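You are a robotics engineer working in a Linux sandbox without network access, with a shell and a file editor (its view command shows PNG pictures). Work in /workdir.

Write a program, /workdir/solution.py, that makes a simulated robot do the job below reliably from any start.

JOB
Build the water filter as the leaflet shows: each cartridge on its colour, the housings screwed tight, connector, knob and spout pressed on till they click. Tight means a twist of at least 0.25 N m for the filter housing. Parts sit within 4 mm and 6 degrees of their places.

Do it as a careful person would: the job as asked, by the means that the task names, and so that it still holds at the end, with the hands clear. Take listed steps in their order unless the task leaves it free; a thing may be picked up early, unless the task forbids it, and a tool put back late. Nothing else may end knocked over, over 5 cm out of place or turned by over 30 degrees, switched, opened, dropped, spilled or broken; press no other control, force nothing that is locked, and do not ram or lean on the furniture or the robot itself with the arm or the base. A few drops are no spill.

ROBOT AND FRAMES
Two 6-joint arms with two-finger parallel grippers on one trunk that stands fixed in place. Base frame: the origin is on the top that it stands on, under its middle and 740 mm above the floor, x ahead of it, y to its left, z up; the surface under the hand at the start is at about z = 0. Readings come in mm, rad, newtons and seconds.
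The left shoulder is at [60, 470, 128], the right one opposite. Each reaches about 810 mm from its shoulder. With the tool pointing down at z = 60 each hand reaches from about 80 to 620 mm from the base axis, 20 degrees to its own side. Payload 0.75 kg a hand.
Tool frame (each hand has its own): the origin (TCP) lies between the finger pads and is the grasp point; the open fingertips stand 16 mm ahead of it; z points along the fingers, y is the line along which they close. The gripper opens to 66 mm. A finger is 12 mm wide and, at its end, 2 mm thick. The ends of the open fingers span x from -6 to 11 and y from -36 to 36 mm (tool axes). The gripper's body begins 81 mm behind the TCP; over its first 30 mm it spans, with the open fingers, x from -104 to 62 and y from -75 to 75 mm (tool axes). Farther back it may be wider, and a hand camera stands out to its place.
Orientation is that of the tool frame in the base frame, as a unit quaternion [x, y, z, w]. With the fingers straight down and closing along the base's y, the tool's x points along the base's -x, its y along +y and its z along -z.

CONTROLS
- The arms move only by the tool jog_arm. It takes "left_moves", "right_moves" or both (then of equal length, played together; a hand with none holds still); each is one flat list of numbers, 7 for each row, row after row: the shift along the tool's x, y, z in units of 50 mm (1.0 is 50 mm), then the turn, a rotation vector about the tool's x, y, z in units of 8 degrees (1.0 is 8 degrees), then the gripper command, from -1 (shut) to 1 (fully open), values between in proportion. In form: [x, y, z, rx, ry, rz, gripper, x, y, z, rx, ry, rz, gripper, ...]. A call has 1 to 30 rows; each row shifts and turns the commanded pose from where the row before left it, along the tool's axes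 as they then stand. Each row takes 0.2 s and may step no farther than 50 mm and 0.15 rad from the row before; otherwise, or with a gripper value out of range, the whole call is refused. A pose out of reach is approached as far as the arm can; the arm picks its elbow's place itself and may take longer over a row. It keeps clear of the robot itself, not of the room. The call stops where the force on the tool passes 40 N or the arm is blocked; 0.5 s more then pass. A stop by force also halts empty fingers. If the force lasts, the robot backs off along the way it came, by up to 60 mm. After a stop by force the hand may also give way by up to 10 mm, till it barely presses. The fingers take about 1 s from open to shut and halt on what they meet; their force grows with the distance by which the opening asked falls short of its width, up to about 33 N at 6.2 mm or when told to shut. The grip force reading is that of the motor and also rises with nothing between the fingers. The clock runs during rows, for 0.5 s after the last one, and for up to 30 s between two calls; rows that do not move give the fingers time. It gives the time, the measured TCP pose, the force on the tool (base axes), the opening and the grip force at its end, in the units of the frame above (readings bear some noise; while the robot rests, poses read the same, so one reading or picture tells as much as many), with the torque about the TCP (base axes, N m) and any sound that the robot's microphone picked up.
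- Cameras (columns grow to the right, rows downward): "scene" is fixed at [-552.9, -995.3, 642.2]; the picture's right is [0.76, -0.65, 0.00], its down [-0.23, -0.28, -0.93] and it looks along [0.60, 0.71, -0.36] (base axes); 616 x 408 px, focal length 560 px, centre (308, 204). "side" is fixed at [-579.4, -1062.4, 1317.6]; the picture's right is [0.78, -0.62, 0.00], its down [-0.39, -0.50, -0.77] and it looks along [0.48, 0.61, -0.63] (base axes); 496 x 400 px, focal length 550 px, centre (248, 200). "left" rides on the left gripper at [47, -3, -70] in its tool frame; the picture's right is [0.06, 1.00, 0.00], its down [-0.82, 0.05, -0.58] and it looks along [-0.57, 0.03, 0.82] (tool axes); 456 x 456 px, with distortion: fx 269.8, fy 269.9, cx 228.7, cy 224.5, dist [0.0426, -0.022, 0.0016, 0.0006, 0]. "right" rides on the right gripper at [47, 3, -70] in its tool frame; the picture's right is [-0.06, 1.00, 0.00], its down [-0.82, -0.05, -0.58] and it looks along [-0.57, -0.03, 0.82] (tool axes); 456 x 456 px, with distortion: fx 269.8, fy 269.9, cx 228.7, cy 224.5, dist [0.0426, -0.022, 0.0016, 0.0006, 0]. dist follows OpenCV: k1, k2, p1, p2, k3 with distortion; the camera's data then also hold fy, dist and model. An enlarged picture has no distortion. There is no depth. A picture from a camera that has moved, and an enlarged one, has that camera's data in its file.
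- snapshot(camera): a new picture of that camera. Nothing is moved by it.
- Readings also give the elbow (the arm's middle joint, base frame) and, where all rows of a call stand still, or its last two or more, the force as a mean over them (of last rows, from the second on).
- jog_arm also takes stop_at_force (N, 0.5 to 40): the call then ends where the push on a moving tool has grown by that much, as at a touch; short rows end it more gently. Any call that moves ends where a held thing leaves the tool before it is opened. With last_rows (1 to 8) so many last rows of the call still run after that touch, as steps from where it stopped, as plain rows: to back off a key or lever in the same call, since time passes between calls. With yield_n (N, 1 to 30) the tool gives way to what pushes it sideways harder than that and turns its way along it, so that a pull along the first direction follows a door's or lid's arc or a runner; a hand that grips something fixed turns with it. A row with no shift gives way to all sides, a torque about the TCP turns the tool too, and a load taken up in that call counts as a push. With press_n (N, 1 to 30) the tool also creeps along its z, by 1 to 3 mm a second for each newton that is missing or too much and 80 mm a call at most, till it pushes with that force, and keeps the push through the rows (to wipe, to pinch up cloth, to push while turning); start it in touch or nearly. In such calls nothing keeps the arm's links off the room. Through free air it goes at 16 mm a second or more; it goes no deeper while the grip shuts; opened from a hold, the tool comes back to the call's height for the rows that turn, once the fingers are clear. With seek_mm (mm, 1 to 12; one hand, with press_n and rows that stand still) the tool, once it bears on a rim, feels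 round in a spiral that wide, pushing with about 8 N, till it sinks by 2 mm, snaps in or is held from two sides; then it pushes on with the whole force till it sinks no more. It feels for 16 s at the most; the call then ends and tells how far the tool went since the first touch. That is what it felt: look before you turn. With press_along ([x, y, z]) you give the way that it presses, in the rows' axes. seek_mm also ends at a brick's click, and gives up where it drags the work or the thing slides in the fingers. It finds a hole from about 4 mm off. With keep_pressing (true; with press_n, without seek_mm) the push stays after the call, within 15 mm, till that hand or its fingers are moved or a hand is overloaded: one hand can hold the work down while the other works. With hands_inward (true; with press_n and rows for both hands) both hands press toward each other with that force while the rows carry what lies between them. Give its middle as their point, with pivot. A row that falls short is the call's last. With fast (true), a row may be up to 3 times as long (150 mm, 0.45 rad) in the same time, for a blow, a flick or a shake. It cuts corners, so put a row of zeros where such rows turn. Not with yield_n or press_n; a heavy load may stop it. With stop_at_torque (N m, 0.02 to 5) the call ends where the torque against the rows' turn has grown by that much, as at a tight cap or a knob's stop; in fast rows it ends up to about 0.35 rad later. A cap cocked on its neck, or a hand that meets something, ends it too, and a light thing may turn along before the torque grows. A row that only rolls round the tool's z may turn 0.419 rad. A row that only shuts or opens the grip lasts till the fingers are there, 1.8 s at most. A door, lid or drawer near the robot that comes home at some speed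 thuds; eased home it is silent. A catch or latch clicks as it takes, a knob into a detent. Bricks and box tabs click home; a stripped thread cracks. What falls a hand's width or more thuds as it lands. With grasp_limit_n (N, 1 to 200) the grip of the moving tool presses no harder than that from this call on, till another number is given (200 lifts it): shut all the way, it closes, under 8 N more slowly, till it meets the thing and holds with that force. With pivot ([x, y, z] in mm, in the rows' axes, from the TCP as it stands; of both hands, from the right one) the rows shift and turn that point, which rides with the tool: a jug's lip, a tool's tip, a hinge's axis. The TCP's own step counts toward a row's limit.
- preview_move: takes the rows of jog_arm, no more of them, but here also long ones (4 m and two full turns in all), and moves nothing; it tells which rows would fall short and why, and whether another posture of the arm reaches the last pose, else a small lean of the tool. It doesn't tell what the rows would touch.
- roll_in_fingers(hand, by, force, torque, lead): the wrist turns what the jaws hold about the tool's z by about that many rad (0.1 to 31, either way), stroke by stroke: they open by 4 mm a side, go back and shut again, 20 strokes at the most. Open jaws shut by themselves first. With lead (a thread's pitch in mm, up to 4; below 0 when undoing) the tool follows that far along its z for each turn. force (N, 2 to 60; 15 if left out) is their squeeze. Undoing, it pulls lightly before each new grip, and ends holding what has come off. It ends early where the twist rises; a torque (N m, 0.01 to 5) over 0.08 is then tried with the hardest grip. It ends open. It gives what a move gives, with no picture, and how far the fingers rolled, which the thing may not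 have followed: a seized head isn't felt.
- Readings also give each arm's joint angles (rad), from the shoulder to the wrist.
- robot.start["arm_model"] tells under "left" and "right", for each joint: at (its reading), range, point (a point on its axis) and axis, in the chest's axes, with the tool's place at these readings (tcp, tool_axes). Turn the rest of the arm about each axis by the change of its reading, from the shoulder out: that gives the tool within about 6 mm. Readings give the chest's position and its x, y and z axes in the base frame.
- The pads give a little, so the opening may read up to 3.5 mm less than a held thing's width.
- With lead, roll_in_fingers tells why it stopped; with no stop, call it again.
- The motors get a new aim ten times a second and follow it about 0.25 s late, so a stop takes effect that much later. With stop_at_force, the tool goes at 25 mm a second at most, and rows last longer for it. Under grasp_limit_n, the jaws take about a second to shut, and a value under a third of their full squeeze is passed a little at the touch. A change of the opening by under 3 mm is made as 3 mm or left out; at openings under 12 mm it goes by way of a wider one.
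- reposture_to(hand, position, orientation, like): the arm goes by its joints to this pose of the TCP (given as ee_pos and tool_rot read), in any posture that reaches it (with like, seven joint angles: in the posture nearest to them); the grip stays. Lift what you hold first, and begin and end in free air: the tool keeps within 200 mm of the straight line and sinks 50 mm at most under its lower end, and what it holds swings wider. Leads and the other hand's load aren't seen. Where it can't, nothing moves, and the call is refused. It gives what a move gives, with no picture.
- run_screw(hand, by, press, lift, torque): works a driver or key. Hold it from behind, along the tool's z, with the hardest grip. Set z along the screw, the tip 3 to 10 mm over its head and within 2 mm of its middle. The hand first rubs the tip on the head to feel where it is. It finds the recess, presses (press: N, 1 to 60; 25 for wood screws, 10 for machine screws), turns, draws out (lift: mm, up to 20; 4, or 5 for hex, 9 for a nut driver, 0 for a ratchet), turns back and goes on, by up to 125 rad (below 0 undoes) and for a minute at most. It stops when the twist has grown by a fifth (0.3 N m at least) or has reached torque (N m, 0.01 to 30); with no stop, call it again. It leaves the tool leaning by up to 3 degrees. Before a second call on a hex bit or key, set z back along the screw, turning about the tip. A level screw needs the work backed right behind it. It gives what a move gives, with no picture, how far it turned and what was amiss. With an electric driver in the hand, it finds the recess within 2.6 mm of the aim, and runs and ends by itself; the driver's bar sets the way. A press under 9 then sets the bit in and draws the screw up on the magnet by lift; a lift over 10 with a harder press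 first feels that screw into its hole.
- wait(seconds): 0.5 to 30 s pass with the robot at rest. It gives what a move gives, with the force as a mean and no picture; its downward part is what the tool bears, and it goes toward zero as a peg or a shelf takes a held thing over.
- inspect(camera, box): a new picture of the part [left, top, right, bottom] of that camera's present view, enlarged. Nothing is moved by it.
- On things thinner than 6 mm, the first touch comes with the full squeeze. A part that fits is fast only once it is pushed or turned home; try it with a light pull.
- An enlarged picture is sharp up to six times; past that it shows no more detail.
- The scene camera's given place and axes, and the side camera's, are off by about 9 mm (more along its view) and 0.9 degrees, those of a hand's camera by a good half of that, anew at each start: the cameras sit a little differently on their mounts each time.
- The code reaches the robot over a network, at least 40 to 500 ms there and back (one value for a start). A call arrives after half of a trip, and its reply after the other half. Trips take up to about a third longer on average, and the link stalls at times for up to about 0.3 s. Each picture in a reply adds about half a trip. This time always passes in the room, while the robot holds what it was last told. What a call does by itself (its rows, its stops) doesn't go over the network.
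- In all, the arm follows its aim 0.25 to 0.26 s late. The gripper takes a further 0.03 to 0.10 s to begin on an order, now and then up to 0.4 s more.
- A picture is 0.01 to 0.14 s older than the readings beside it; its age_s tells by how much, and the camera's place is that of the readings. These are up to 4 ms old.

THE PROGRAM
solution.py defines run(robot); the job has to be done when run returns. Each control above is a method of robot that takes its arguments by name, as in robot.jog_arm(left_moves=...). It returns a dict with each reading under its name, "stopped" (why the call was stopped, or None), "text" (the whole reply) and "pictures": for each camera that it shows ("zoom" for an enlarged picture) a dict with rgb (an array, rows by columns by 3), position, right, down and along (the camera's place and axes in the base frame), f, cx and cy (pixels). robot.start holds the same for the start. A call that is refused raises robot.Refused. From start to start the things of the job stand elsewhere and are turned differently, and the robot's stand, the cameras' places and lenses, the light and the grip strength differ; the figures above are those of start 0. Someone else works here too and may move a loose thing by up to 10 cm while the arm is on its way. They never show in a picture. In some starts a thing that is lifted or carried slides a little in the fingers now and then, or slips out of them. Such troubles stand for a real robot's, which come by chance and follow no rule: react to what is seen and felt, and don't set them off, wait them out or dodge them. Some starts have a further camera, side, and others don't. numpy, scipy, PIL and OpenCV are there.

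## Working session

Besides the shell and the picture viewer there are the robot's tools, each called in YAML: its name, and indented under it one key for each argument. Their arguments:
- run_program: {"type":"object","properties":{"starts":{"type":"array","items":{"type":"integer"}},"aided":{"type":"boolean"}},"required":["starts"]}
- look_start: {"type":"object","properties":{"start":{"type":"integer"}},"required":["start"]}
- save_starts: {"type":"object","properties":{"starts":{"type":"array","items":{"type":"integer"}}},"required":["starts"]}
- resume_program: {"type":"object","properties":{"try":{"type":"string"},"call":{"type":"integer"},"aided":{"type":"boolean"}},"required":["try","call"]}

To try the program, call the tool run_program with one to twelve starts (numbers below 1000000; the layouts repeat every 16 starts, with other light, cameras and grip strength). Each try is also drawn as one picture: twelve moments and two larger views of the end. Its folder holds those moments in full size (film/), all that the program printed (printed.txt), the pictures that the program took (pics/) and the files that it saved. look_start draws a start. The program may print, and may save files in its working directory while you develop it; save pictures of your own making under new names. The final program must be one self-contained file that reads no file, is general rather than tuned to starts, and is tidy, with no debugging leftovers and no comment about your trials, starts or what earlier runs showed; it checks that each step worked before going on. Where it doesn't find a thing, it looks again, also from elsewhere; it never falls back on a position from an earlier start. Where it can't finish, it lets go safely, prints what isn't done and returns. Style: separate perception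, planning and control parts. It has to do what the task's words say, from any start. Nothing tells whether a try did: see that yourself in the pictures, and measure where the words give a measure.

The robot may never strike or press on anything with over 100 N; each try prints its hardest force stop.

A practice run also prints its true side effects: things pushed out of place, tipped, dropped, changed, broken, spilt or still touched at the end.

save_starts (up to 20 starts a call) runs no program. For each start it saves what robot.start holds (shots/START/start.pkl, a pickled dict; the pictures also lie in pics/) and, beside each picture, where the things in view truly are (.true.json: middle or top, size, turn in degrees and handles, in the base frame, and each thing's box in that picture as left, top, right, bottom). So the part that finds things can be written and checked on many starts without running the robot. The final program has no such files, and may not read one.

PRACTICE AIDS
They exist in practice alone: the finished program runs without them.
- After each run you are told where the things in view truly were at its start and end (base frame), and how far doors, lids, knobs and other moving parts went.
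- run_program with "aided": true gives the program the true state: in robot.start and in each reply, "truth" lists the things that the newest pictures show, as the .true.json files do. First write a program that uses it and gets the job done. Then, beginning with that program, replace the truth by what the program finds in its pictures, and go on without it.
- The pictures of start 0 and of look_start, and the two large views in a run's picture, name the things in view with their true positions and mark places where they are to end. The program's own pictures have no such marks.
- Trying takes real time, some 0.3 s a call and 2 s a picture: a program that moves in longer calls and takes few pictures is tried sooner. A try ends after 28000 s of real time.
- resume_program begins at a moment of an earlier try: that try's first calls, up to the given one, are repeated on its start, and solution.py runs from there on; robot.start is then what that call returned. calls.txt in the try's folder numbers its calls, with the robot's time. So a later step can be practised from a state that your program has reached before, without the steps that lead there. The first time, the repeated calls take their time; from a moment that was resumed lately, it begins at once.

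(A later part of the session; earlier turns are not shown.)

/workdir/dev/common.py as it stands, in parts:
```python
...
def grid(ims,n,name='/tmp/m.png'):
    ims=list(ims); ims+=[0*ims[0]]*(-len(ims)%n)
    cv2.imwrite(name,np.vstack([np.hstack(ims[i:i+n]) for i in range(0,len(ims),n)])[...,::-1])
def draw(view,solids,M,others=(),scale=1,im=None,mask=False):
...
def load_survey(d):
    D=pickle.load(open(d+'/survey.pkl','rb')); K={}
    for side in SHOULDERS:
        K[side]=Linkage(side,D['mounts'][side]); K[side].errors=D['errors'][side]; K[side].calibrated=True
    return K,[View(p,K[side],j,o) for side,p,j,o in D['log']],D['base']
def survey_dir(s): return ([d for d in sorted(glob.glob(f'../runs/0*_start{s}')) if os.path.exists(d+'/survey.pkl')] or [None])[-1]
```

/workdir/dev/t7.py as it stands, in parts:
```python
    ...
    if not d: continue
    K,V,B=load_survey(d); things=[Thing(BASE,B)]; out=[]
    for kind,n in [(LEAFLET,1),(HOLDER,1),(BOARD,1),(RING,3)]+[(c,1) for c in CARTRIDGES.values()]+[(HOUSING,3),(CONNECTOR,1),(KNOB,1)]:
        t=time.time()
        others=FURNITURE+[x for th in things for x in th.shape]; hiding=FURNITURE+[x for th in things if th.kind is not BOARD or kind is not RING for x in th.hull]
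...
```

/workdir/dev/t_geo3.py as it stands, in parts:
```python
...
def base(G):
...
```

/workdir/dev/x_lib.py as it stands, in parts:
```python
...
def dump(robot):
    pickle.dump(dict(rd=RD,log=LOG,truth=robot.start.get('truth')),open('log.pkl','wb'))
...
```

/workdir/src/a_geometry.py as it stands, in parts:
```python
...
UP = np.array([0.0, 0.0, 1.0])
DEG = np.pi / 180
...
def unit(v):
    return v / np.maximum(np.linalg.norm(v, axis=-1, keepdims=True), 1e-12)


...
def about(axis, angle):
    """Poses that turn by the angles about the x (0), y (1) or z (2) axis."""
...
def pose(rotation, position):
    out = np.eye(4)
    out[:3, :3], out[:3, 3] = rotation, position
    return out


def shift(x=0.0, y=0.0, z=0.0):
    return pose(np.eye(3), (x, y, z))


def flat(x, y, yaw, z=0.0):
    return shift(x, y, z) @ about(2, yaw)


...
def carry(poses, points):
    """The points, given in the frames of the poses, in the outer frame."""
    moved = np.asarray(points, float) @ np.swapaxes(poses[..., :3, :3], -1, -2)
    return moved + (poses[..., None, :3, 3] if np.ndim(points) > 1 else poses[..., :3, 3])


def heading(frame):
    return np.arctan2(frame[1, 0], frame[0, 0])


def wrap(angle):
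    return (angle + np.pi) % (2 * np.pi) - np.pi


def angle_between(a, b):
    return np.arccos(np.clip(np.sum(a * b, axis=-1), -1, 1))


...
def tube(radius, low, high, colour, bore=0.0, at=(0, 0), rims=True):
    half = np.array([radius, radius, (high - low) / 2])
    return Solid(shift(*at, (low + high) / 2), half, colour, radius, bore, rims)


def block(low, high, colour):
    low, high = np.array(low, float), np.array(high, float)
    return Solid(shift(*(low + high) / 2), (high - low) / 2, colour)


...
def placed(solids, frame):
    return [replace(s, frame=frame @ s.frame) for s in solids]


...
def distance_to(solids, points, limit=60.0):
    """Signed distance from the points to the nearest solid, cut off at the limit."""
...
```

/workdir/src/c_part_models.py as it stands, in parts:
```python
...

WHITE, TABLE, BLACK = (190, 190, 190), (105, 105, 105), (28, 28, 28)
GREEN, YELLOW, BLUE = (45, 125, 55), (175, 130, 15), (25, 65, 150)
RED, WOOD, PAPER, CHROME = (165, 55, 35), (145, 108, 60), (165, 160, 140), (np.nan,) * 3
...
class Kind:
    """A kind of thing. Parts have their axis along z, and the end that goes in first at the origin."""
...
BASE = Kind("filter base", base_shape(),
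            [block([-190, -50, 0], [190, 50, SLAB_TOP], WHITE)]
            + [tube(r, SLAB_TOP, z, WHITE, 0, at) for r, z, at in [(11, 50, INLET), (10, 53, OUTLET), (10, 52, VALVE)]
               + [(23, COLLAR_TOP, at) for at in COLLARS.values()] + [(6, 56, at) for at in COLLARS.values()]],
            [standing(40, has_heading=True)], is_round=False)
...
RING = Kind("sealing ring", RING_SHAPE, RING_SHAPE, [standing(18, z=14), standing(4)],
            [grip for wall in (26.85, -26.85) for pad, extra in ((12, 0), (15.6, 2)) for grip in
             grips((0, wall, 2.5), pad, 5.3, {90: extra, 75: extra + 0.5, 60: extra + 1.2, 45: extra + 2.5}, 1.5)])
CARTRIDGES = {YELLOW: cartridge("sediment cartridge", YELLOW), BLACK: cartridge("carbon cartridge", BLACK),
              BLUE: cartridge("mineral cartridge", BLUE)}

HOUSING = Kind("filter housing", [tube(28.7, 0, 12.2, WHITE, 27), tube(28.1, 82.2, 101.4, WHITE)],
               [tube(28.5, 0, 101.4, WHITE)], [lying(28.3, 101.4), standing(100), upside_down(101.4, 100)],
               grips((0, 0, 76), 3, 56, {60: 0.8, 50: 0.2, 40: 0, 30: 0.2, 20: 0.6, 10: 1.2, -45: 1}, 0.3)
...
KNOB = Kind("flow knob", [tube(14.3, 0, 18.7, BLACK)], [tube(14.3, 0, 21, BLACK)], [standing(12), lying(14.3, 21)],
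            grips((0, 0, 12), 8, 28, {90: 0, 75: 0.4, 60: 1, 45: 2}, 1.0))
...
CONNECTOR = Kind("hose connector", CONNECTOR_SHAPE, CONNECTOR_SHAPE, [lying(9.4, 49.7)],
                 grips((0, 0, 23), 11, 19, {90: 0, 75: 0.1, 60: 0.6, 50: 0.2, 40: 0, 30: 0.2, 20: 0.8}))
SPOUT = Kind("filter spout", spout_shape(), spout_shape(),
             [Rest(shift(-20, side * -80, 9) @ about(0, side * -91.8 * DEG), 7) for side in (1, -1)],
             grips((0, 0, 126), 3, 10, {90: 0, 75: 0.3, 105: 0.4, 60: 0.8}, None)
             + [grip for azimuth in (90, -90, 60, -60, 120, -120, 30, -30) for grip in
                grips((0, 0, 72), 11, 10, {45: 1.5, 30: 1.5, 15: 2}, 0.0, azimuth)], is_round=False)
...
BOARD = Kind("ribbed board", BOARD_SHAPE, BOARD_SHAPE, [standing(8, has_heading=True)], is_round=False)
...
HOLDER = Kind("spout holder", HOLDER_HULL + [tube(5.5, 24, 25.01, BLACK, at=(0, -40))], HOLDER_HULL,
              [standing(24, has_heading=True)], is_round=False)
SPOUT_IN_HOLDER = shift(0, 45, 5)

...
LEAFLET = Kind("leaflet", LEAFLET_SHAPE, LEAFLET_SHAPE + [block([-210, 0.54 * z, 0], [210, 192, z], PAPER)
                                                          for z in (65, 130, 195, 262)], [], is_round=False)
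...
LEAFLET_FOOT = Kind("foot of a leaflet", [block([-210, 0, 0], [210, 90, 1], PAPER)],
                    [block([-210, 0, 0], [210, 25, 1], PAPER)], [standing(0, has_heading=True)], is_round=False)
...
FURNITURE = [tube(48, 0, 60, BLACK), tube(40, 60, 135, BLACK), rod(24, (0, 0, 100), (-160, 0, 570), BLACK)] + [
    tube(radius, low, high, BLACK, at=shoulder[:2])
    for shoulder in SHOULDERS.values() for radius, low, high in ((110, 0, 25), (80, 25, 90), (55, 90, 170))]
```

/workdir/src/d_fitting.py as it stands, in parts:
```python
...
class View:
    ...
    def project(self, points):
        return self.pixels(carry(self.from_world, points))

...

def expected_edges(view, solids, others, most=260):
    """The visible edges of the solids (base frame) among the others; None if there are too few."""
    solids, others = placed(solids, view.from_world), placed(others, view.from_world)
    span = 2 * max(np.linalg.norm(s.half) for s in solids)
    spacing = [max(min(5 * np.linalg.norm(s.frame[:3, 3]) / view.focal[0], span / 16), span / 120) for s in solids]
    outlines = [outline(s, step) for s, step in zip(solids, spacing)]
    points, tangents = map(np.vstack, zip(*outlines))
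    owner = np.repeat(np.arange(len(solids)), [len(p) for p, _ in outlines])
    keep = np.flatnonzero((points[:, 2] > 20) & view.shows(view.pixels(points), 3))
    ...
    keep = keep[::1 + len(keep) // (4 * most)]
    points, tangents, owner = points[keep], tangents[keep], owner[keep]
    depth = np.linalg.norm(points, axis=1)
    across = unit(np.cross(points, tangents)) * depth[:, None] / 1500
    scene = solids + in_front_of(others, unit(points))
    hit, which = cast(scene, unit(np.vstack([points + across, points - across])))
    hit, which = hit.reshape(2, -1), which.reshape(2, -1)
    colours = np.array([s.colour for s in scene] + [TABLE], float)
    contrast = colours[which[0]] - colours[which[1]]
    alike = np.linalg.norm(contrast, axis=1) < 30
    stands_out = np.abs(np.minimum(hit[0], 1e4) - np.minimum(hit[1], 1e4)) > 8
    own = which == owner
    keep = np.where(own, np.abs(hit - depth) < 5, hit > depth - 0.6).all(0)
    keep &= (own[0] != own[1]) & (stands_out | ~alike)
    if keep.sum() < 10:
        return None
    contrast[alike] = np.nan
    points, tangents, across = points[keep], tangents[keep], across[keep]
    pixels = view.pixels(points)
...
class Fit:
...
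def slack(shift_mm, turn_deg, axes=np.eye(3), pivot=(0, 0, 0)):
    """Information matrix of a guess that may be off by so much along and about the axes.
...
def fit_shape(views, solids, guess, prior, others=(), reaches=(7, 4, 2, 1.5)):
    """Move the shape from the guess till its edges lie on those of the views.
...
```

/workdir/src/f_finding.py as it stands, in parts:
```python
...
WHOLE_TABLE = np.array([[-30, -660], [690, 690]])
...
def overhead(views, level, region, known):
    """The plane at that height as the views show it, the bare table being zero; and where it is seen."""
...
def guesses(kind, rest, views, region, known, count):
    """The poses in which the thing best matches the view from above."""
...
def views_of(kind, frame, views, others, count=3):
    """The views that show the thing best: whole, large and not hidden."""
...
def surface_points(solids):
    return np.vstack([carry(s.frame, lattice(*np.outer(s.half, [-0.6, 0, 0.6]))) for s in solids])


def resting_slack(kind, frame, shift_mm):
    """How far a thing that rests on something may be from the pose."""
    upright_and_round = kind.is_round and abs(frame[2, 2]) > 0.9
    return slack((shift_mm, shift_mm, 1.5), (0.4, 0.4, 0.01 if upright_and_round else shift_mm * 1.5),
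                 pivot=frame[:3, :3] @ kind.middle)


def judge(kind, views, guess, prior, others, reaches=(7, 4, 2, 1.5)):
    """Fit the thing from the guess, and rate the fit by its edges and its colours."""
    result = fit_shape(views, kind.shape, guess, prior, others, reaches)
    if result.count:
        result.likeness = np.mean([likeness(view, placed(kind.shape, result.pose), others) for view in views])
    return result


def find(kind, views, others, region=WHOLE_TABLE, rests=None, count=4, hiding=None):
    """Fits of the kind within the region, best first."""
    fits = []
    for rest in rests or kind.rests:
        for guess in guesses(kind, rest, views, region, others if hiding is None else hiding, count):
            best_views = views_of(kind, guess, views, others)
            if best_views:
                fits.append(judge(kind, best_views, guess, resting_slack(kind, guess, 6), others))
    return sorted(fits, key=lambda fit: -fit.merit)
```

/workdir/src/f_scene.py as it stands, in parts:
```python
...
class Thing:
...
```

View /tmp/m.png

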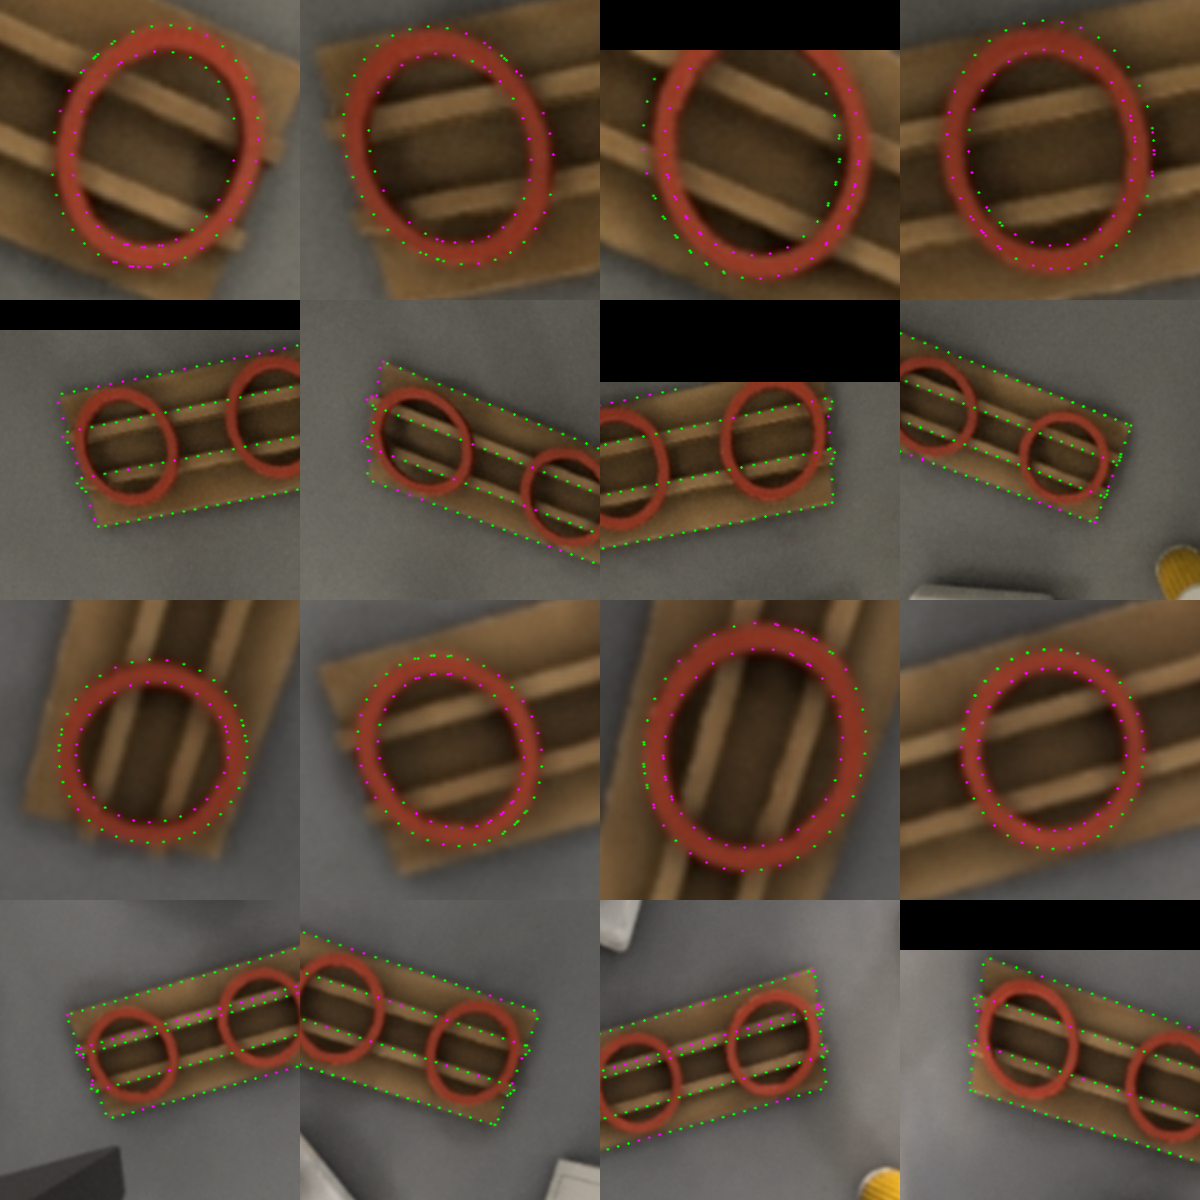

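```bash
cd /workdir && python - <<'EOF'
p='src/d_fitting.py'; s=open(p).read()
s=s.replace("""    contrast = colours[which[0]] - colours[which[1]]
    alike = np.linalg.norm(contrast, axis=1) < 30
""","""    contrast = telling_colour(*colours[which])
    alike = np.linalg.norm(contrast, axis=1) < 0.08
""")
s=s.replace('''def expected_edges(''','''def telling_colour(a, b):
    """The mix of channels that tells the colours a from b, even with one of them in shadow."""
    brighter = np.log(np.linalg.norm(a, axis=1, keepdims=True) / np.linalg.norm(b, axis=1, keepdims=True))
    return unit(a) - unit(b) + unit(unit(a) + unit(b)) * (brighter - np.clip(brighter, -0.3, 0.3))


def expected_edges(''')
open(p,'w').write(s)
EOF
cd dev && python - <<'EOF'
s=open('t7.py').read()
s=s.replace("things=[Thing(BASE,B)]; out=[]","""things=[Thing(BASE,B)]; out=[]
    gs=[g for g in guesses(LEAFLET_FOOT,LEAFLET_FOOT.rests[0],V,np.array([[380,-500],[650,500]]),FURNITURE+things[0].hull,2) if g[0,1]>0.7]
    things.append(Thing(LEAFLET,max([judge(LEAFLET,views_of(LEAFLET,g,V,[],6),g,slack((25,25,1),(.5,.5,4)),things[0].shape,(20,14,10,7,4,2)) for g in gs],key=lambda f:f.merit).pose))""").replace("(LEAFLET,1),","")
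open('t7.py','w').write(s)
EOF
(python t7.py 0 1 2 3 4 5 6 7 > /tmp/a.txt &  python t7.py 8 9 10 11 12 13 15 > /tmp/b.txt; wait); cat /tmp/a.txt /tmp/b.txt | sed 's/\][0-9]*s/]/g; s/0\././g'
```

```text
0 hold[?.46*.59 d?.38*.56 ?.18*.52] boar[?.69*.63 d?.69*.63 ?.58*.40] ring[T.76*.65 T.70*.56 dT.46*.57 T.52*.47] sed[T.93*.82 F.86*.49 F.32*.28] car[T.87*.82 F.92*.56 F.39*.45] min[T.92*.81 F.24*.46 F.36*.25] hous[T.61*.68 T.56*.59 T.48*.62 dT.40*.61 F.30*.51] conn[T.58*.54 dT.51*.55 F.12*.37] knob[T.71*.58 dT.57*.55 F.36*.51]
1 hold[T.66*.60 dT.52*.55 F.28*.44] boar[T.68*.58 dT.67*.58 F.52*.36] ring[T.68*.61 T.64*.61 T.57*.51 dT.00*.00] sed[T.84*.81 F.80*.55 F.65*.27] car[T.81*.83 F.86*.71 F.16*.32] min[T.85*.82 F.22*.11 T.09*.22] hous[T.90*.70 F.43*.76 dT.49*.62 T.70*.43 T.57*.32] conn[T.72*.63 dT.63*.57 F.23*.28] knob[T.94*.68 F.58*.54 F.47*.23]
2 hold[?.70*.65 d?.54*.60 ?.30*.49] boar[?.63*.63 d?.62*.63 ?.44*.49] ring[T.56*.62 T.49*.56 T.47*.52 dF.00*.00] sed[T.85*.78 F.69*.43 F.21*.30] car[T.69*.79 F.85*.50 F.26*.53] min[T.89*.79 F.24*.14 T.11*.17] hous[T.88*.69 T.71*.64 dT.49*.57 T.46*.59 F.20*.66] conn[T.82*.75 dT.65*.72 F.21*.22] knob[T.87*.75 dT.61*.64 F.40*.62]
3 hold[T.63*.57 dT.51*.55 F.30*.49] boar[T.63*.62 dT.63*.62 F.55*.51] ring[T.73*.54 T.65*.57 T.62*.53 dT.34*.42] sed[T.87*.77 F.88*.45 F.65*.13] car[T.87*.80 F.86*.62 F.17*.54] min[T.89*.80 T.17*.33 F.12*.31] hous[T.90*.72 T.80*.68 T.87*.62 F.59*.49 F.40*.69] conn[T.63*.62 dT.54*.61 F.25*.25] knob[F.55*.48 F.53*.50 F.45*.52]
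4 hold[T.64*.63 dT.58*.60 F.22*.50] boar[T.51*.57 dT.50*.57 F.43*.42] ring[T.72*.63 T.72*.54 T.58*.56 dT.00*.00] sed[T.91*.79 F.80*.47 F.60*.13] car[T.79*.82 F.85*.66 F.19*.54] min[T.89*.81 F.17*.36 F.11*.21] hous[T.82*.73 T.85*.62 T.67*.55 F.65*.53 F.37*.54] conn[T.78*.73 dT.69*.70 F.23*.48] knob[T1.00*.82 dT.43*.72 F.54*.49]
5 hold[T.67*.54 dT.59*.50 F.26*.53] boar[T.65*.63 dT.64*.63 F.49*.47] ring[T.68*.63 T.57*.56 dT.54*.58 T.56*.55] sed[T.81*.77 F.85*.37 F.62*.12] car[T.82*.84 F.85*.66 F.23*.52] min[T.84*.74 F.13*.41 F.11*.08] hous[T.79*.64 T.73*.65 T.68*.58 dT.53*.61 F.28*.55] conn[T.81*.74 dT.63*.69 F.20*.27] knob[T.95*.76 dT.58*.64 F.48*.51]
6 hold[T.68*.49 dT.58*.47 F.26*.52] boar[T.58*.58 dT.58*.58 F.48*.56] ring[T.72*.58 T.62*.53 T.54*.49 dT.51*.50] sed[T.90*.80 F.88*.56 F.14*.29] car[T.87*.78 F.81*.48 F.20*.63] min[T.87*.79 F.28*.19 T.11*.28] hous[T.79*.58 T.67*.47 T.61*.50 dT.40*.53 F.22*.35] conn[T.29*.36 dT.29*.28 F.22*.32] knob[T.97*.78 dT.57*.69 F.51*.54]
7 hold[T.79*.60 dT.71*.54 F.30*.49] boar[T.73*.62 dT.73*.61 F.50*.50] ring[T.75*.60 T.71*.54 T.63*.52 dT.56*.56] sed[T.86*.81 F.90*.45 F.74*.34] car[T.91*.83 F.86*.67 F.21*.63] min[T.86*.78 T.17*.28 F.11*.04] hous[T.88*.64 T.73*.69 dT.52*.59 dT.46*.65 F.22*.57] conn[T.65*.56 dT.51*.51 F.17*.51] knob[T.95*.72 F.51*.56 F.41*.50]
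8 hold[F.25*.48 F.22*.50 F.10*.33] boar[F.19*.42 dF.18*.42 F.11*.37] ring[T.72*.51 dT.34*.33] sed[T.82*.74 F.87*.68 F.15*.38] car[T.85*.80 F.82*.70 F.17*.49] min[T.84*.77 T.21*.54 F.13*.10] hous[T.87*.71 T.82*.49 dT.52*.61 dT.58*.53 F.23*.77] conn[T.84*.73 dT.67*.68 F.25*.29] knob[T.98*.79 F.58*.51 F.45*.52]
9 hold[T.66*.64 dT.57*.60 F.22*.48] boar[T.64*.61 dT.64*.61 F.44*.41] ring[T.67*.61 T.69*.59 T.59*.55 dT.43*.53] sed[T.89*.78 F.89*.37 F.76*.27] car[T.89*.81 F.97*.64 F.24*.45] min[T.97*.82 T.09*.15 F.09*.12] hous[T.75*.62 T.70*.62 T.72*.52 F.41*.58 F.33*.59] conn[T.79*.72 dT.69*.71 F.20*.26] knob[T.99*.80 dT.63*.74 F.49*.50]
10 hold[T.69*.62 dT.56*.60 F.25*.49] boar[T.61*.60 dT.61*.60 F.51*.40] ring[T.65*.58 T.61*.49 T.52*.50 dT.00*.00] sed[T.87*.80 F.84*.29 T.14*.34] car[T.89*.79 F.90*.64 F.33*.57] min[T.91*.79 T.16*.40 F.12*.25] hous[T.82*.69 T.61*.43 F.36*.69 dT.42*.49 F.33*.48] conn[T.81*.66 dT.68*.64 F.08*.40] knob[T.91*.61 dT.75*.56 F.60*.56]
11 hold[T.74*.63 dT.58*.58 F.21*.49] boar[T.67*.63 dT.67*.63 F.55*.50] ring[T.71*.53 T.62*.54 T.66*.50 dT.35*.46] sed[T.91*.81 F.94*.46 T.23*.48] car[T.94*.79 F.92*.45 F.32*.60] min[T.94*.78 T.19*.40 F.28*.20] hous[T.91*.69 T.73*.44 dT.49*.58 F.41*.63 F.21*.39] conn[T.83*.70 dT.71*.66 F.17*.48] knob[T.90*.74 F.64*.57 F.50*.56]
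12 hold[?.30*.53 ?.30*.51 ?.15*.37] boar[?.12*.34 d?.12*.34 ?.13*.32] ring[T.79*.42 dT.56*.38] sed[F.89*.39 F.77*.17 F.26*.29] car[F.90*.65 F.32*.28 F.20*.36] min[F.39*.14 F.30*.16 F.61*-.38] hous[T.84*.74 T.59*.77 dT.50*.55 F.26*.65 F.24*.66] conn[T.71*.70 dT.56*.68 F.27*.19] knob[T.89*.69 dT.38*.46 F.21*.43]
13 hold[T.73*.68 dT.61*.62 F.24*.44] boar[T.71*.61 dT.71*.61 F.50*.45] ring[T.70*.57 T.66*.60 T.67*.53 dT.00*.00] sed[T.95*.82 F.92*.58 T.13*.37] car[T.92*.84 F.90*.68 F.18*.51] min[T.90*.78 F.13*.25 T.07*.35] hous[T.84*.68 T.78*.58 dT.55*.58 F.43*.63 T.66*.29] conn[T.79*.76 dT.68*.73 F.21*.51] knob[T.94*.83 dT.47*.69 F.53*.47]
15 hold[T.60*.56 dT.48*.52 F.31*.49] boar[T.76*.62 dT.76*.62 F.58*.58] ring[T.73*.55 T.66*.56 T.66*.51 dT.00*.00] sed[T.91*.80 F.78*.25 F.75*.13] car[T.79*.82 F.85*.69 T.32*.50] min[T.86*.79 T.12*.23 F.07*.23] hous[T.83*.69 T.76*.66 dT.48*.63 dT.36*.60 F.36*.57] conn[T.68*.64 dT.61*.63 F.08*.21] knob[T.96*.83 dT.42*.72 F.42*.49]
```

```bash
cd /workdir/dev && cat > t10.py <<'EOF'
exec(open('common.py').read()); from t_lay import ALL
ims=[]
for s,lev in ((8,20),(12,20),(3,12),(7,28),(10,28),(11,28)):
    K,V,B=load_survey(survey_dir(s)); things=[Thing(BASE,B)]
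    gs=[g for g in guesses(LEAFLET_FOOT,LEAFLET_FOOT.rests[0],V,np.array([[380,-500],[650,500]]),FURNITURE+things[0].hull,2) if g[0,1]>0.7]
    things.append(Thing(LEAFLET,max([judge(LEAFLET,views_of(LEAFLET,g,V,[],6),g,slack((25,25,1),(.5,.5,4)),things[0].shape,(20,14,10,7,4,2)) for g in gs],key=lambda f:f.merit).pose))
    c,pic,seen=overhead(V,lev,WHOLE_TABLE,FURNITURE+[x for t in things for x in t.hull]); ims.append(cv2.resize(np.uint8(np.clip(128+pic*150,0,255)*seen[...,None]),None,fx=1.5,fy=1.5))
grid(ims,2)
EOF
python t10.py
```

```text
(no output)
```

View /tmp/m.png

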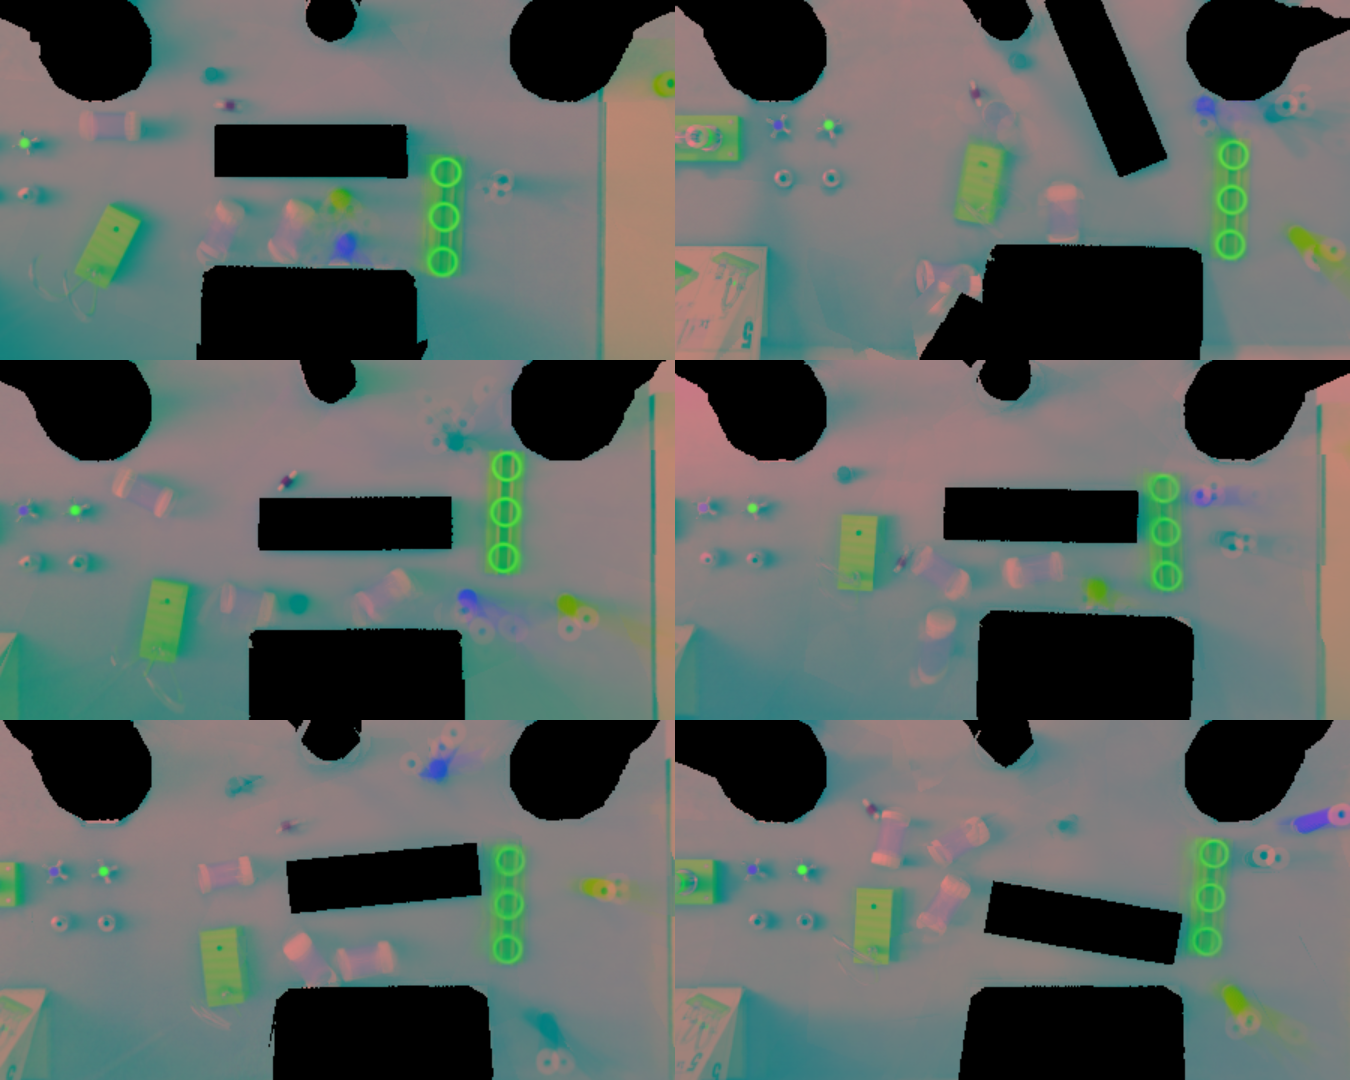

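```bash
cd /workdir && python - <<'EOF'
p='src/c_part_models.py'; s=open(p).read()
s=s.replace("""HOUSING = Kind("filter housing", [tube(28.7, 0, 12.2, WHITE, 27), tube(28.1, 82.2, 101.4, WHITE)],
               [tube(28.5, 0, 101.4, WHITE)], [lying""","""HOUSING_SHAPE = [tube(28.7, 0, 12.2, WHITE, 27), tube(27, 12.2, 82.2, GLASS, rims=False), tube(28.1, 82.2, 101.4, WHITE)]
HOUSING = Kind("filter housing", HOUSING_SHAPE, [tube(28.5, 0, 101.4, WHITE)],
               [lying""")
s=s.replace("WHITE, TABLE, BLACK = (190, 190, 190), (105, 105, 105), (28, 28, 28)","WHITE, TABLE, BLACK, GLASS = (190, 190, 190), (105, 105, 105), (28, 28, 28), (112, 122, 132)")
s=s.replace("SPOUT_IN_HOLDER = shift(0, 45, 5)","SPOUT_IN_HOLDER = shift(0, 45, 4)")
open(p,'w').write(s)
EOF
cd dev && cat > t11.py <<'EOF'
exec(open('common.py').read()); from t_lay import ALL
ims=[]
def crop(v,im,p,r,scale):
    c=(v.project(p)*scale).astype(int); im=cv2.copyMakeBorder(im,r,r,r,r,cv2.BORDER_CONSTANT); return im[c[1]:c[1]+2*r,c[0]:c[0]+2*r]
R=[25.5,26,26.5,27,27.5,28,28.5]; S=[]
for s in (1,3,4,5,7,9,10,13):
    K,V,B=load_survey(survey_dir(s)); others=FURNITURE+placed(BASE.shape,B)
    for x in ALL[s]:
        if x['name']=='filter housing':
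            gs=[flat(*x['centre'][:2],(x['yaw']+a)*DEG)@HOUSING.rests[0].pose for a in (0,90,180,270)]
            vs=views_of(HOUSING,gs[0],V,others,4)
            F=[judge(HOUSING,vs,g,resting_slack(HOUSING,g,6),others) for g in gs]; f=max(F,key=lambda f:f.merit)
            print(s,[(round(f.score,2),round(float(f.likeness),2)) for f in F[::2]] ,np.argmax([f.merit for f in F]))
            S.append([fit_shape(vs,[HOUSING_SHAPE[0],tube(r,12.2,82.2,GLASS,rims=False),HOUSING_SHAPE[2]],f.pose,resting_slack(HOUSING,f.pose,2),others,(1.5,)).score for r in R])
            if len(ims)<15: ims.append(crop(vs[0],draw(vs[0],HOUSING.shape,f.pose,others,2),carry(f.pose,HOUSING.middle),120,2))
print(np.mean(S,0)*100)
grid(ims,5)
EOF
python t11.py
```

```text
1 [(np.float64(0.8), 0.69), (np.float64(0.53), 0.6)] 0
1 [(np.float64(0.64), 0.57), (np.float64(0.39), 0.45)] 0
1 [(np.float64(0.77), 0.54), (np.float64(0.48), 0.48)] 0
3 [(np.float64(0.73), 0.6), (np.float64(0.46), 0.51)] 0
3 [(np.float64(0.68), 0.53), (np.float64(0.43), 0.45)] 0
3 [(np.float64(0.8), 0.73), (np.float64(0.48), 0.61)] 0
4 [(np.float64(0.76), 0.69), (np.float64(0.53), 0.61)] 0
4 [(np.float64(0.68), 0.73), (np.float64(0.45), 0.62)] 0
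4 [(np.float64(0.65), 0.71), (np.float64(0.45), 0.61)] 0
5 [(np.float64(0.1), -0.07), (np.float64(0.06), -0.14)] 1
5 [(np.float64(0.72), 0.69), (np.float64(0.47), 0.53)] 0
5 [(np.float64(0.77), 0.6), (np.float64(0.5), 0.47)] 0
7 [(np.float64(0.74), 0.68), (np.float64(0.48), 0.59)] 0
7 [(np.float64(0.78), 0.83), (np.float64(0.5), 0.71)] 0
7 [(np.float64(0.72), 0.47), (np.float64(0.44), 0.39)] 0
9 [(np.float64(0.67), 0.42), (np.float64(0.47), 0.37)] 0
9 [(np.float64(0.62), 0.63), (np.float64(0.37), 0.51)] 0
9 [(np.float64(0.65), 0.72), (np.float64(0.4), 0.67)] 0
10 [(np.float64(0.55), 0.34), (np.float64(0.3), 0.31)] 0
10 [(np.float64(0.73), 0.65), (np.float64(0.44), 0.51)] 0
10 [(np.float64(0.76), 0.64), (np.float64(0.47), 0.53)] 0
13 [(np.float64(0.71), 0.72), (np.float64(0.51), 0.65)] 0
13 [(np.float64(0.68), 0.65), (np.float64(0.42), 0.59)] 0
13 [(np.float64(0.67), 0.51), (np.float64(0.48), 0.39)] 0
[67.24 67.91 69.44 70.58 69.9  67.27 63.98]
```

View /tmp/m.png

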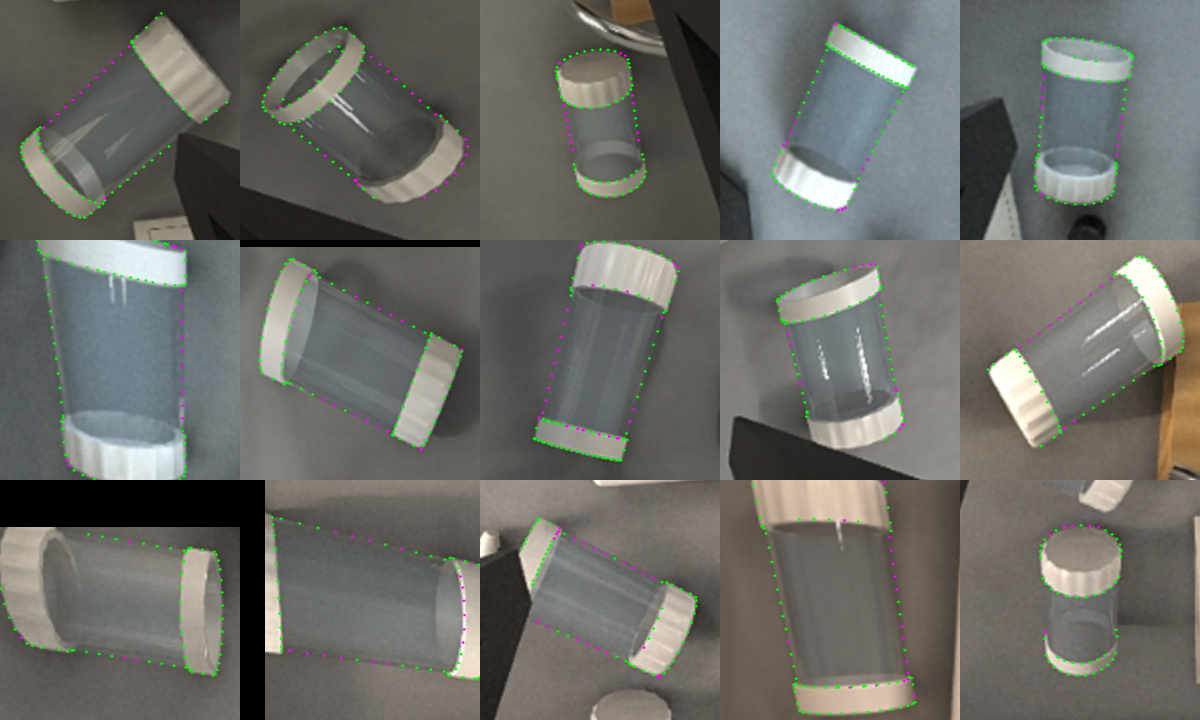

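```bash
cd /workdir && python - <<'EOF'
p='src/f_finding.py'; s=open(p).read()
a=s.index("def find(kind")
s=s[:a]+'''def candidates(kind, views, others, hiding, region, count):
    """Fits of the kind, in all its ways to rest, within the region."""
    fits = []
    for rest in kind.rests:
        for guess in guesses(kind, rest, views, region, hiding, count):
            best_views = views_of(kind, guess, views, others)
            if best_views:
                fits.append(judge(kind, best_views, guess, resting_slack(kind, guess, 6), others))
    return fits


def spot_base(view, expected=None):
    """The best fit of the base in one view of an arm that may be well off its readings."""
    wide = (14, 10, 7, 4, 2, 1.5)
    fits = [Fit(expected)] if expected is None else [judge(BASE, [view], expected, slack(12, 3), FURNITURE, wide)]
    if fits[0].score < 0.68:
        region = WHOLE_TABLE if expected is None else expected[:2, 3] + [[-70], [70]]
        fits += [judge(BASE, [view], guess, slack(20, (5, 5, 8)), FURNITURE, wide)
                 for guess in guesses(BASE, BASE.rests[0], [view], region, FURNITURE, 2)
                 if expected is None or guess[:3, 0] @ expected[:3, 0] > 0.9]
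    return max(fits, key=lambda fit: fit.merit * min(fit.count / 140, 1))
'''
open(p,'w').write(s)
EOF
cat > src/f_scene.py <<'EOF'


# ======================================================================
# Perception: what stands where
# ======================================================================

# Kinds that look alike are sought together. The plainest come first, and hide from the later ones.
SEARCH_ORDER = [[RING], [BOARD], [HOLDER], list(CARTRIDGES.values()), [HOUSING], [CONNECTOR], [KNOB], [SPOUT]]
LEAST_MERIT = {RING: 0.2, BOARD: 0.22, HOLDER: 0.24, HOUSING: 0.24, CONNECTOR: 0.2, KNOB: 0.38, SPOUT: 0.2,
               BASE: 0.3, **{kind: 0.42 for kind in CARTRIDGES.values()}}
WALL = block([715, -1200, 0], [900, 1200, 1200], WHITE)


@dataclass(eq=False)
class Thing:
    kind: Kind
    pose: np.ndarray

    @property
    def shape(self):
        return placed(self.kind.shape, self.pose)

    @property
    def hull(self):
        return placed(self.kind.hull, self.pose)

    @property
    def middle(self):
        return carry(self.pose, self.kind.middle)


def unexplored(low, high):
    """Room for whatever may stand on the table between these values of y."""
    return [block([-60, low, 0], [760, high, 175], BLACK), block([440, low, 0], [760, high, 280], BLACK)]


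class Scene:
    """The things on the table. Mounted parts count as part of the base."""

    def __init__(self):
        self.base = Thing(BASE, None)
        self.things = []
        self.mounted = []
        self.fences = unexplored(-1000, 1000)

    def of_kind(self, kind):
        return [thing for thing in self.things if thing.kind is kind]

    def missing(self, kind):
        count = len(self.of_kind(kind)) + sum(part.kind is kind for part in self.mounted)
        return (3 if kind in (RING, HOUSING) else 1) - count

    def shapes(self, *without):
        return FURNITURE + [s for thing in self.things if thing not in without for s in thing.shape]

    def hulls(self, *without):
        return FURNITURE + [s for thing in self.things if thing not in without for s in thing.hull]

    def obstacles(self, *without):
        return self.hulls(*without) + self.fences + [WALL]

    def mount(self, thing, seat):
        self.things.remove(thing)
        self.mounted.append(Thing(thing.kind, seat))
        self.base.kind = replace(BASE, shape=BASE.shape + [s for part in self.mounted for s in part.shape],
                                 hull=BASE.hull + [s for part in self.mounted for s in part.hull])

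    def has_room_for(self, thing):
        return distance_to(self.hulls(thing), carry(thing.pose, surface_points(thing.kind.hull))).min() > -5

    def accept(self, found):
        """Add those of the (kind, fit) pairs that are clear enough, still missing and not inside another thing."""
        before = len(self.things)
        for kind, fit in sorted(found, key=lambda pair: -pair[1].merit):
            thing = Thing(kind, fit.pose)
            apart = all(np.linalg.norm(thing.middle - other.middle) > 18 for other in self.things if other.kind is kind)
            if fit.merit > LEAST_MERIT[kind] and self.missing(kind) > 0 and apart and self.has_room_for(thing):
                self.things.append(thing)
        return len(self.things) > before

    def seek(self, kinds, views, region=WHOLE_TABLE):
        if SPOUT in kinds and self.missing(SPOUT) > 0:
            self.seek_spout_in_holder(views)
        while any(self.missing(kind) > 0 for kind in kinds):
            carriers = self.of_kind(BOARD) if RING in kinds else self.of_kind(RING) if BOARD in kinds else []
            found = [(kind, fit) for kind in kinds if self.missing(kind) > 0 for fit in
                     candidates(kind, views, self.shapes(), self.hulls(*carriers), region, self.missing(kind) + 3)]
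            if not self.accept(found):
                break

    def seek_spout_in_holder(self, views):
        for holder in self.of_kind(HOLDER):
            places = [holder.pose @ about(2, side) @ SPOUT_IN_HOLDER for side in (0, np.pi)]
            fits = []
            for place, yaw in itertools.product(places, np.arange(0, 360, 20) * DEG):
                guess = place @ about(2, yaw) @ about(1, 2 * DEG)
                best_views = views_of(SPOUT, guess, views, self.shapes(), 4)
                fits.append(fit_shape(best_views, SPOUT.shape, guess, slack(2, (2, 2, 10)), self.shapes(), (5, 3, 1.5)))
            best = max(fits, key=lambda fit: fit.score)
            if best.score > 0.4:
                self.things.append(Thing(SPOUT, best.pose))

    def seek_leaflet(self, views):
        fits = [judge(LEAFLET, views_of(LEAFLET, guess, views, [], 6), guess, slack((25, 25, 1), (0.5, 0.5, 4)),
                      self.shapes(), (20, 14, 10, 7, 4, 2)) for guess in
                guesses(LEAFLET_FOOT, LEAFLET_FOOT.rests[0], views, np.array([[380, -450], [650, 450]]), self.hulls(), 4)]
        best = max(fits, key=lambda fit: fit.merit, default=Fit(None))
        if best.score > 0.5:
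            self.things.append(Thing(LEAFLET, best.pose))

    def explore(self, views):
        """Find what is still missing, and fence off the table to both sides of the job's things."""
        if not self.of_kind(LEAFLET):
            self.seek_leaflet(views)
        for kinds in SEARCH_ORDER:
            self.seek(kinds, views)
        ys = [thing.middle[1] for thing in self.things]
        right, left = min(min(ys), -250), max(max(ys), 400)
        self.fences = [block([170, -1000, 0], [760, right - 100, 32], BLACK), block([-60, left + 100, 0], [760, 1000, 32], BLACK),
                       *placed(unexplored(-1000, right - 230), shift(230)), *unexplored(left + 230, 1000)]
        if not self.of_kind(LEAFLET):
            self.fences.append(block([500, -250, 0], [760, 400, 270], PAPER))
EOF
cd dev && cat > t12.py <<'EOF'
exec(open('common.py').read()); from t_lay import ALL
_acc=Scene.accept
def accept(self,found):
    n=len(self.things); r=_acc(self,found)
    for t in self.things[n:]: t.merit=[f.merit for k,f in found if f.pose is t.pose][0]
    return r
Scene.accept=accept
for s in map(int,sys.argv[1:]):
    d=survey_dir(s)
    if not d: continue
    K,V,B=load_survey(d); S=Scene(); S.base.pose=B; S.things.append(S.base); t=time.time(); S.explore(V); out=[]
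    for th in S.things[1:]:
        if th.kind is LEAFLET: continue
        truth=[x for x in ALL[s] if x['name']==th.kind.name]
        m=th.middle if th.kind is not SPOUT else carry(th.pose,[30,0,80])
        e=min([np.linalg.norm((m-x['centre'])[:2]) for x in truth],default=-1)
        out.append('%s%s %.0f/%.2f'%('!!' if e>16 else '',th.kind.name.split()[-1][:4] if 'cart' not in th.kind.name else th.kind.name[:3],e,getattr(th,'merit',0)))
        if th.kind is SPOUT: out[-1]+=' y%.0f t%.1f'%(wrap(heading(th.pose)-(truth[0]['yaw']-90)*DEG)/DEG,angle_between(th.pose[:3,2],UP)/DEG)
    print(s,'%.0fs'%(time.time()-t),', '.join(out),'MISSING',[k.name for ks in SEARCH_ORDER for k in ks if S.missing(k)>0],flush=True)
    pickle.dump([(th.kind.name,th.pose) for th in S.things],open(f'/tmp/scene{s}.pkl','wb'))
EOF
(python t12.py 0 1 2 3 4 5 6 7 > /tmp/a.txt &  python t12.py 8 9 10 11 12 13 15 > /tmp/b.txt; wait); cat /tmp/a.txt /tmp/b.txt | sed 's/0\././g'
```

```text
0 31s ring 9/.44, ring 8/.39, ring 7/.27, boar -1/.50, hold -1/.27, sed 9/.76, min 12/.75, car 5/.72, hous 3/.35, hous 2/.34, hous 8/.27, conn 9/.31, knob 6/.41, spou 9/.00 y-8 t3.3 MISSING []
1 32s ring 3/.41, ring 2/.40, ring 3/.34, boar 3/.47, hold 3/.40, min 3/.69, sed 2/.67, car 3/.67, hous 3/.58, hous 3/.39, hous 3/.38, conn 2/.46, knob 3/.64, spou 4/.00 y10 t2.2 MISSING []
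2 31s ring 15/.35, ring 14/.28, ring 14/.28, boar -1/.46, hold -1/.45, !!min 16/.71, sed 14/.67, car 12/.54, hous 12/.61, hous 7/.56, hous 4/.55, conn 13/.61, knob 6/.65, spou 3/.00 y-10 t2.7 MISSING []
3 30s ring 2/.36, ring 1/.33, ring 2/.33, boar 1/.56, hold 4/.36, min 0/.72, car 2/.70, sed 2/.67, hous 1/.61, hous 4/.60, hous 2/.46, conn 4/.39, spou 10/.00 y10 t2.5 MISSING ['flow knob']
4 29s ring 1/.43, ring 1/.39, ring 1/.34, boar 1/.41, hold 4/.41, min 3/.72, sed 2/.71, car 3/.65, hous 4/.61, hous 3/.51, hous 3/.43, conn 4/.57, knob 2/.82, spou 11/.00 y12 t1.9 MISSING []
5 31s ring 1/.43, ring 1/.34, ring 1/.33, boar 2/.46, hold 1/.36, car 1/.69, sed 1/.63, min 1/.62, hous 1/.60, hous 0/.53, hous 2/.46, conn 2/.60, knob 1/.72, spou 6/.00 y10 t2.9 MISSING []
6 30s ring 4/.38, ring 3/.35, ring 4/.31, boar 3/.37, hold 0/.33, sed 2/.72, min 4/.68, car 4/.68, hous 2/.49, hous 1/.44, hous 2/.38, knob 2/.76, spou 5/.00 y9 t3.0 MISSING ['hose connector']
7 33s ring 5/.40, ring 5/.37, ring 5/.37, boar 5/.49, hold 2/.47, car 5/.75, sed 4/.70, min 5/.67, hous 3/.62, hous 3/.54, hous 4/.52, conn 4/.42, knob 2/.69, spou 8/.00 y11 t2.7 MISSING []
8 32s ring 5/.39, ring 3/.25, ring 3/.24, boar 4/.32, hold 9/.34, car 3/.68, sed 6/.61, min 7/.55, hous 7/.60, hous 9/.46, hous 9/.39, conn 6/.62, knob 8/.78, spou 8/.00 y8 t2.4 MISSING []
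9 32s ring 1/.42, ring 2/.41, ring 2/.38, boar 2/.44, hold 4/.42, min 2/.79, car 3/.73, sed 3/.70, hous 3/.49, hous 2/.44, hous 4/.41, conn 2/.57, knob 2/.79, spou 9/.00 y8 t2.7 MISSING []
10 31s ring 2/.37, ring 1/.33, ring 1/.31, boar 2/.42, hold 5/.42, min 2/.71, car 3/.70, sed 3/.69, hous 2/.60, hous 4/.59, hous 4/.28, conn 3/.53, knob 4/.56, spou 12/.00 y10 t2.4 MISSING []
11 31s ring 4/.36, ring 4/.34, ring 4/.33, boar 4/.48, hold 4/.47, car 4/.74, sed 5/.74, min 4/.73, hous 5/.60, hous 3/.34, hous 4/.32, conn 5/.58, knob 3/.67, spou 9/.00 y8 t2.7 MISSING []
12 29s ring 1/.40, ring 0/.35, ring 1/.33, boar -1/.52, hold -1/.35, car 1/.73, sed 2/.73, min 1/.70, hous 1/.59, hous 1/.48, hous 1/.37, conn 2/.50, knob 1/.61, spou 6/.00 y-10 t1.5 MISSING []
13 35s ring 4/.42, ring 4/.38, ring 3/.36, boar 3/.53, hold 5/.49, sed 3/.78, car 4/.77, min 4/.71, hous 4/.53, hous 5/.35, !!hous 94/.34, conn 3/.60, knob 5/.78, spou 2/.00 y9 t2.9 MISSING []
15 30s ring 6/.38, ring 5/.36, ring 5/.35, boar 5/.53, hold 8/.34, sed 5/.73, min 6/.67, car 6/.65, hous 9/.52, hous 8/.51, hous 9/.37, conn 9/.43, knob 7/.79, spou 5/.00 y8 t2.5 MISSING []
```

```bash
cd /workdir/dev && cat >> common.py <<'EOF'
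KINDS={k.name:k for k in [BASE,RING,BOARD,HOLDER,HOUSING,CONNECTOR,KNOB,SPOUT,LEAFLET,*CARTRIDGES.values()]}
def load_scene(s):
    S=Scene()
    for n,p in pickle.load(open(f'/tmp/scene{s}.pkl','rb')): S.things.append(Thing(KINDS[n],p))
    S.base=S.things[0]; return S
def crop(v,im,p,r,scale):
    c=(v.project(p)*scale).astype(int); c=np.clip(c,0,im.shape[0]); im=cv2.copyMakeBorder(im,r,r,r,r,cv2.BORDER_CONSTANT); return im[c[1]:c[1]+2*r,c[0]:c[0]+2*r]
EOF
cat > t13.py <<'EOF'
exec(open('common.py').read()); from t_lay import ALL
ims=[]
for s in (1,5):
    K,V,B=load_survey(survey_dir(s)); S=load_scene(s); th=S.of_kind(SPOUT)[0]
    for v in views_of(SPOUT,th.pose,V,S.shapes(th),4): ims.append(crop(v,draw(v,SPOUT.shape,th.pose,S.shapes(th),2),th.middle,150,2))
for s,kind,g in ((3,KNOB,flat(457,-64,0)),(6,CONNECTOR,flat(353,-232,0)@CONNECTOR.rests[0].pose)):
    K,V,B=load_survey(survey_dir(s)); S=load_scene(s); vs=views_of(kind,g,V,S.shapes()); f=judge(kind,vs,g,resting_slack(kind,g,6),S.shapes()); print(f.score,f.likeness)
    print([np.round(x[:2,3]) for x in guesses(kind,kind.rests[0],V,WHOLE_TABLE,S.hulls(),10)])
    for v in vs: ims.append(crop(v,draw(v,kind.shape,f.pose,S.shapes(),3),g[:3,3],150,3))
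K,V,B=load_survey(survey_dir(13)); S=load_scene(13); th=S.of_kind(HOUSING)[2]; print(th.pose)
for v in views_of(HOUSING,th.pose,V,S.shapes(th),2): ims.append(crop(v,draw(v,HOUSING.shape,th.pose,S.shapes(th),2),th.middle,150,2))
grid(ims,4)
EOF
python t13.py
```

```text
0.9032258064516129 0.7622699
[array([ 264., -588.]), array([ 378., -474.]), array([ 378., -570.]), array([ 54., 639.]), array([ 276., -483.]), array([453., -63.]), array([213., -66.]), array([ 432., -273.]), array([138., 279.]), array([36., 51.])]
0.6211423767259494 0.58722776
[array([ 357., -207.]), array([ 344., -255.]), array([ 282., -625.]), array([ 239., -600.]), array([ 249., -493.]), array([ 297., -480.]), array([ 399., -298.]), array([ 356., -273.]), array([56., 62.]), array([21., 27.]), array([ 282., -595.]), array([ 239., -570.]), array([303., 276.]), array([303., 227.]), array([360., 227.]), array([360., 276.]), array([ 396., -597.]), array([ 353., -622.]), array([ 353., -520.]), array([ 396., -495.])]
[[   0.      0.34   -0.94   64.14]
 [   0.     -0.94   -0.34 -319.56]
 [  -1.      0.     -0.     29.8 ]
 [   0.      0.      0.      1.  ]]
```

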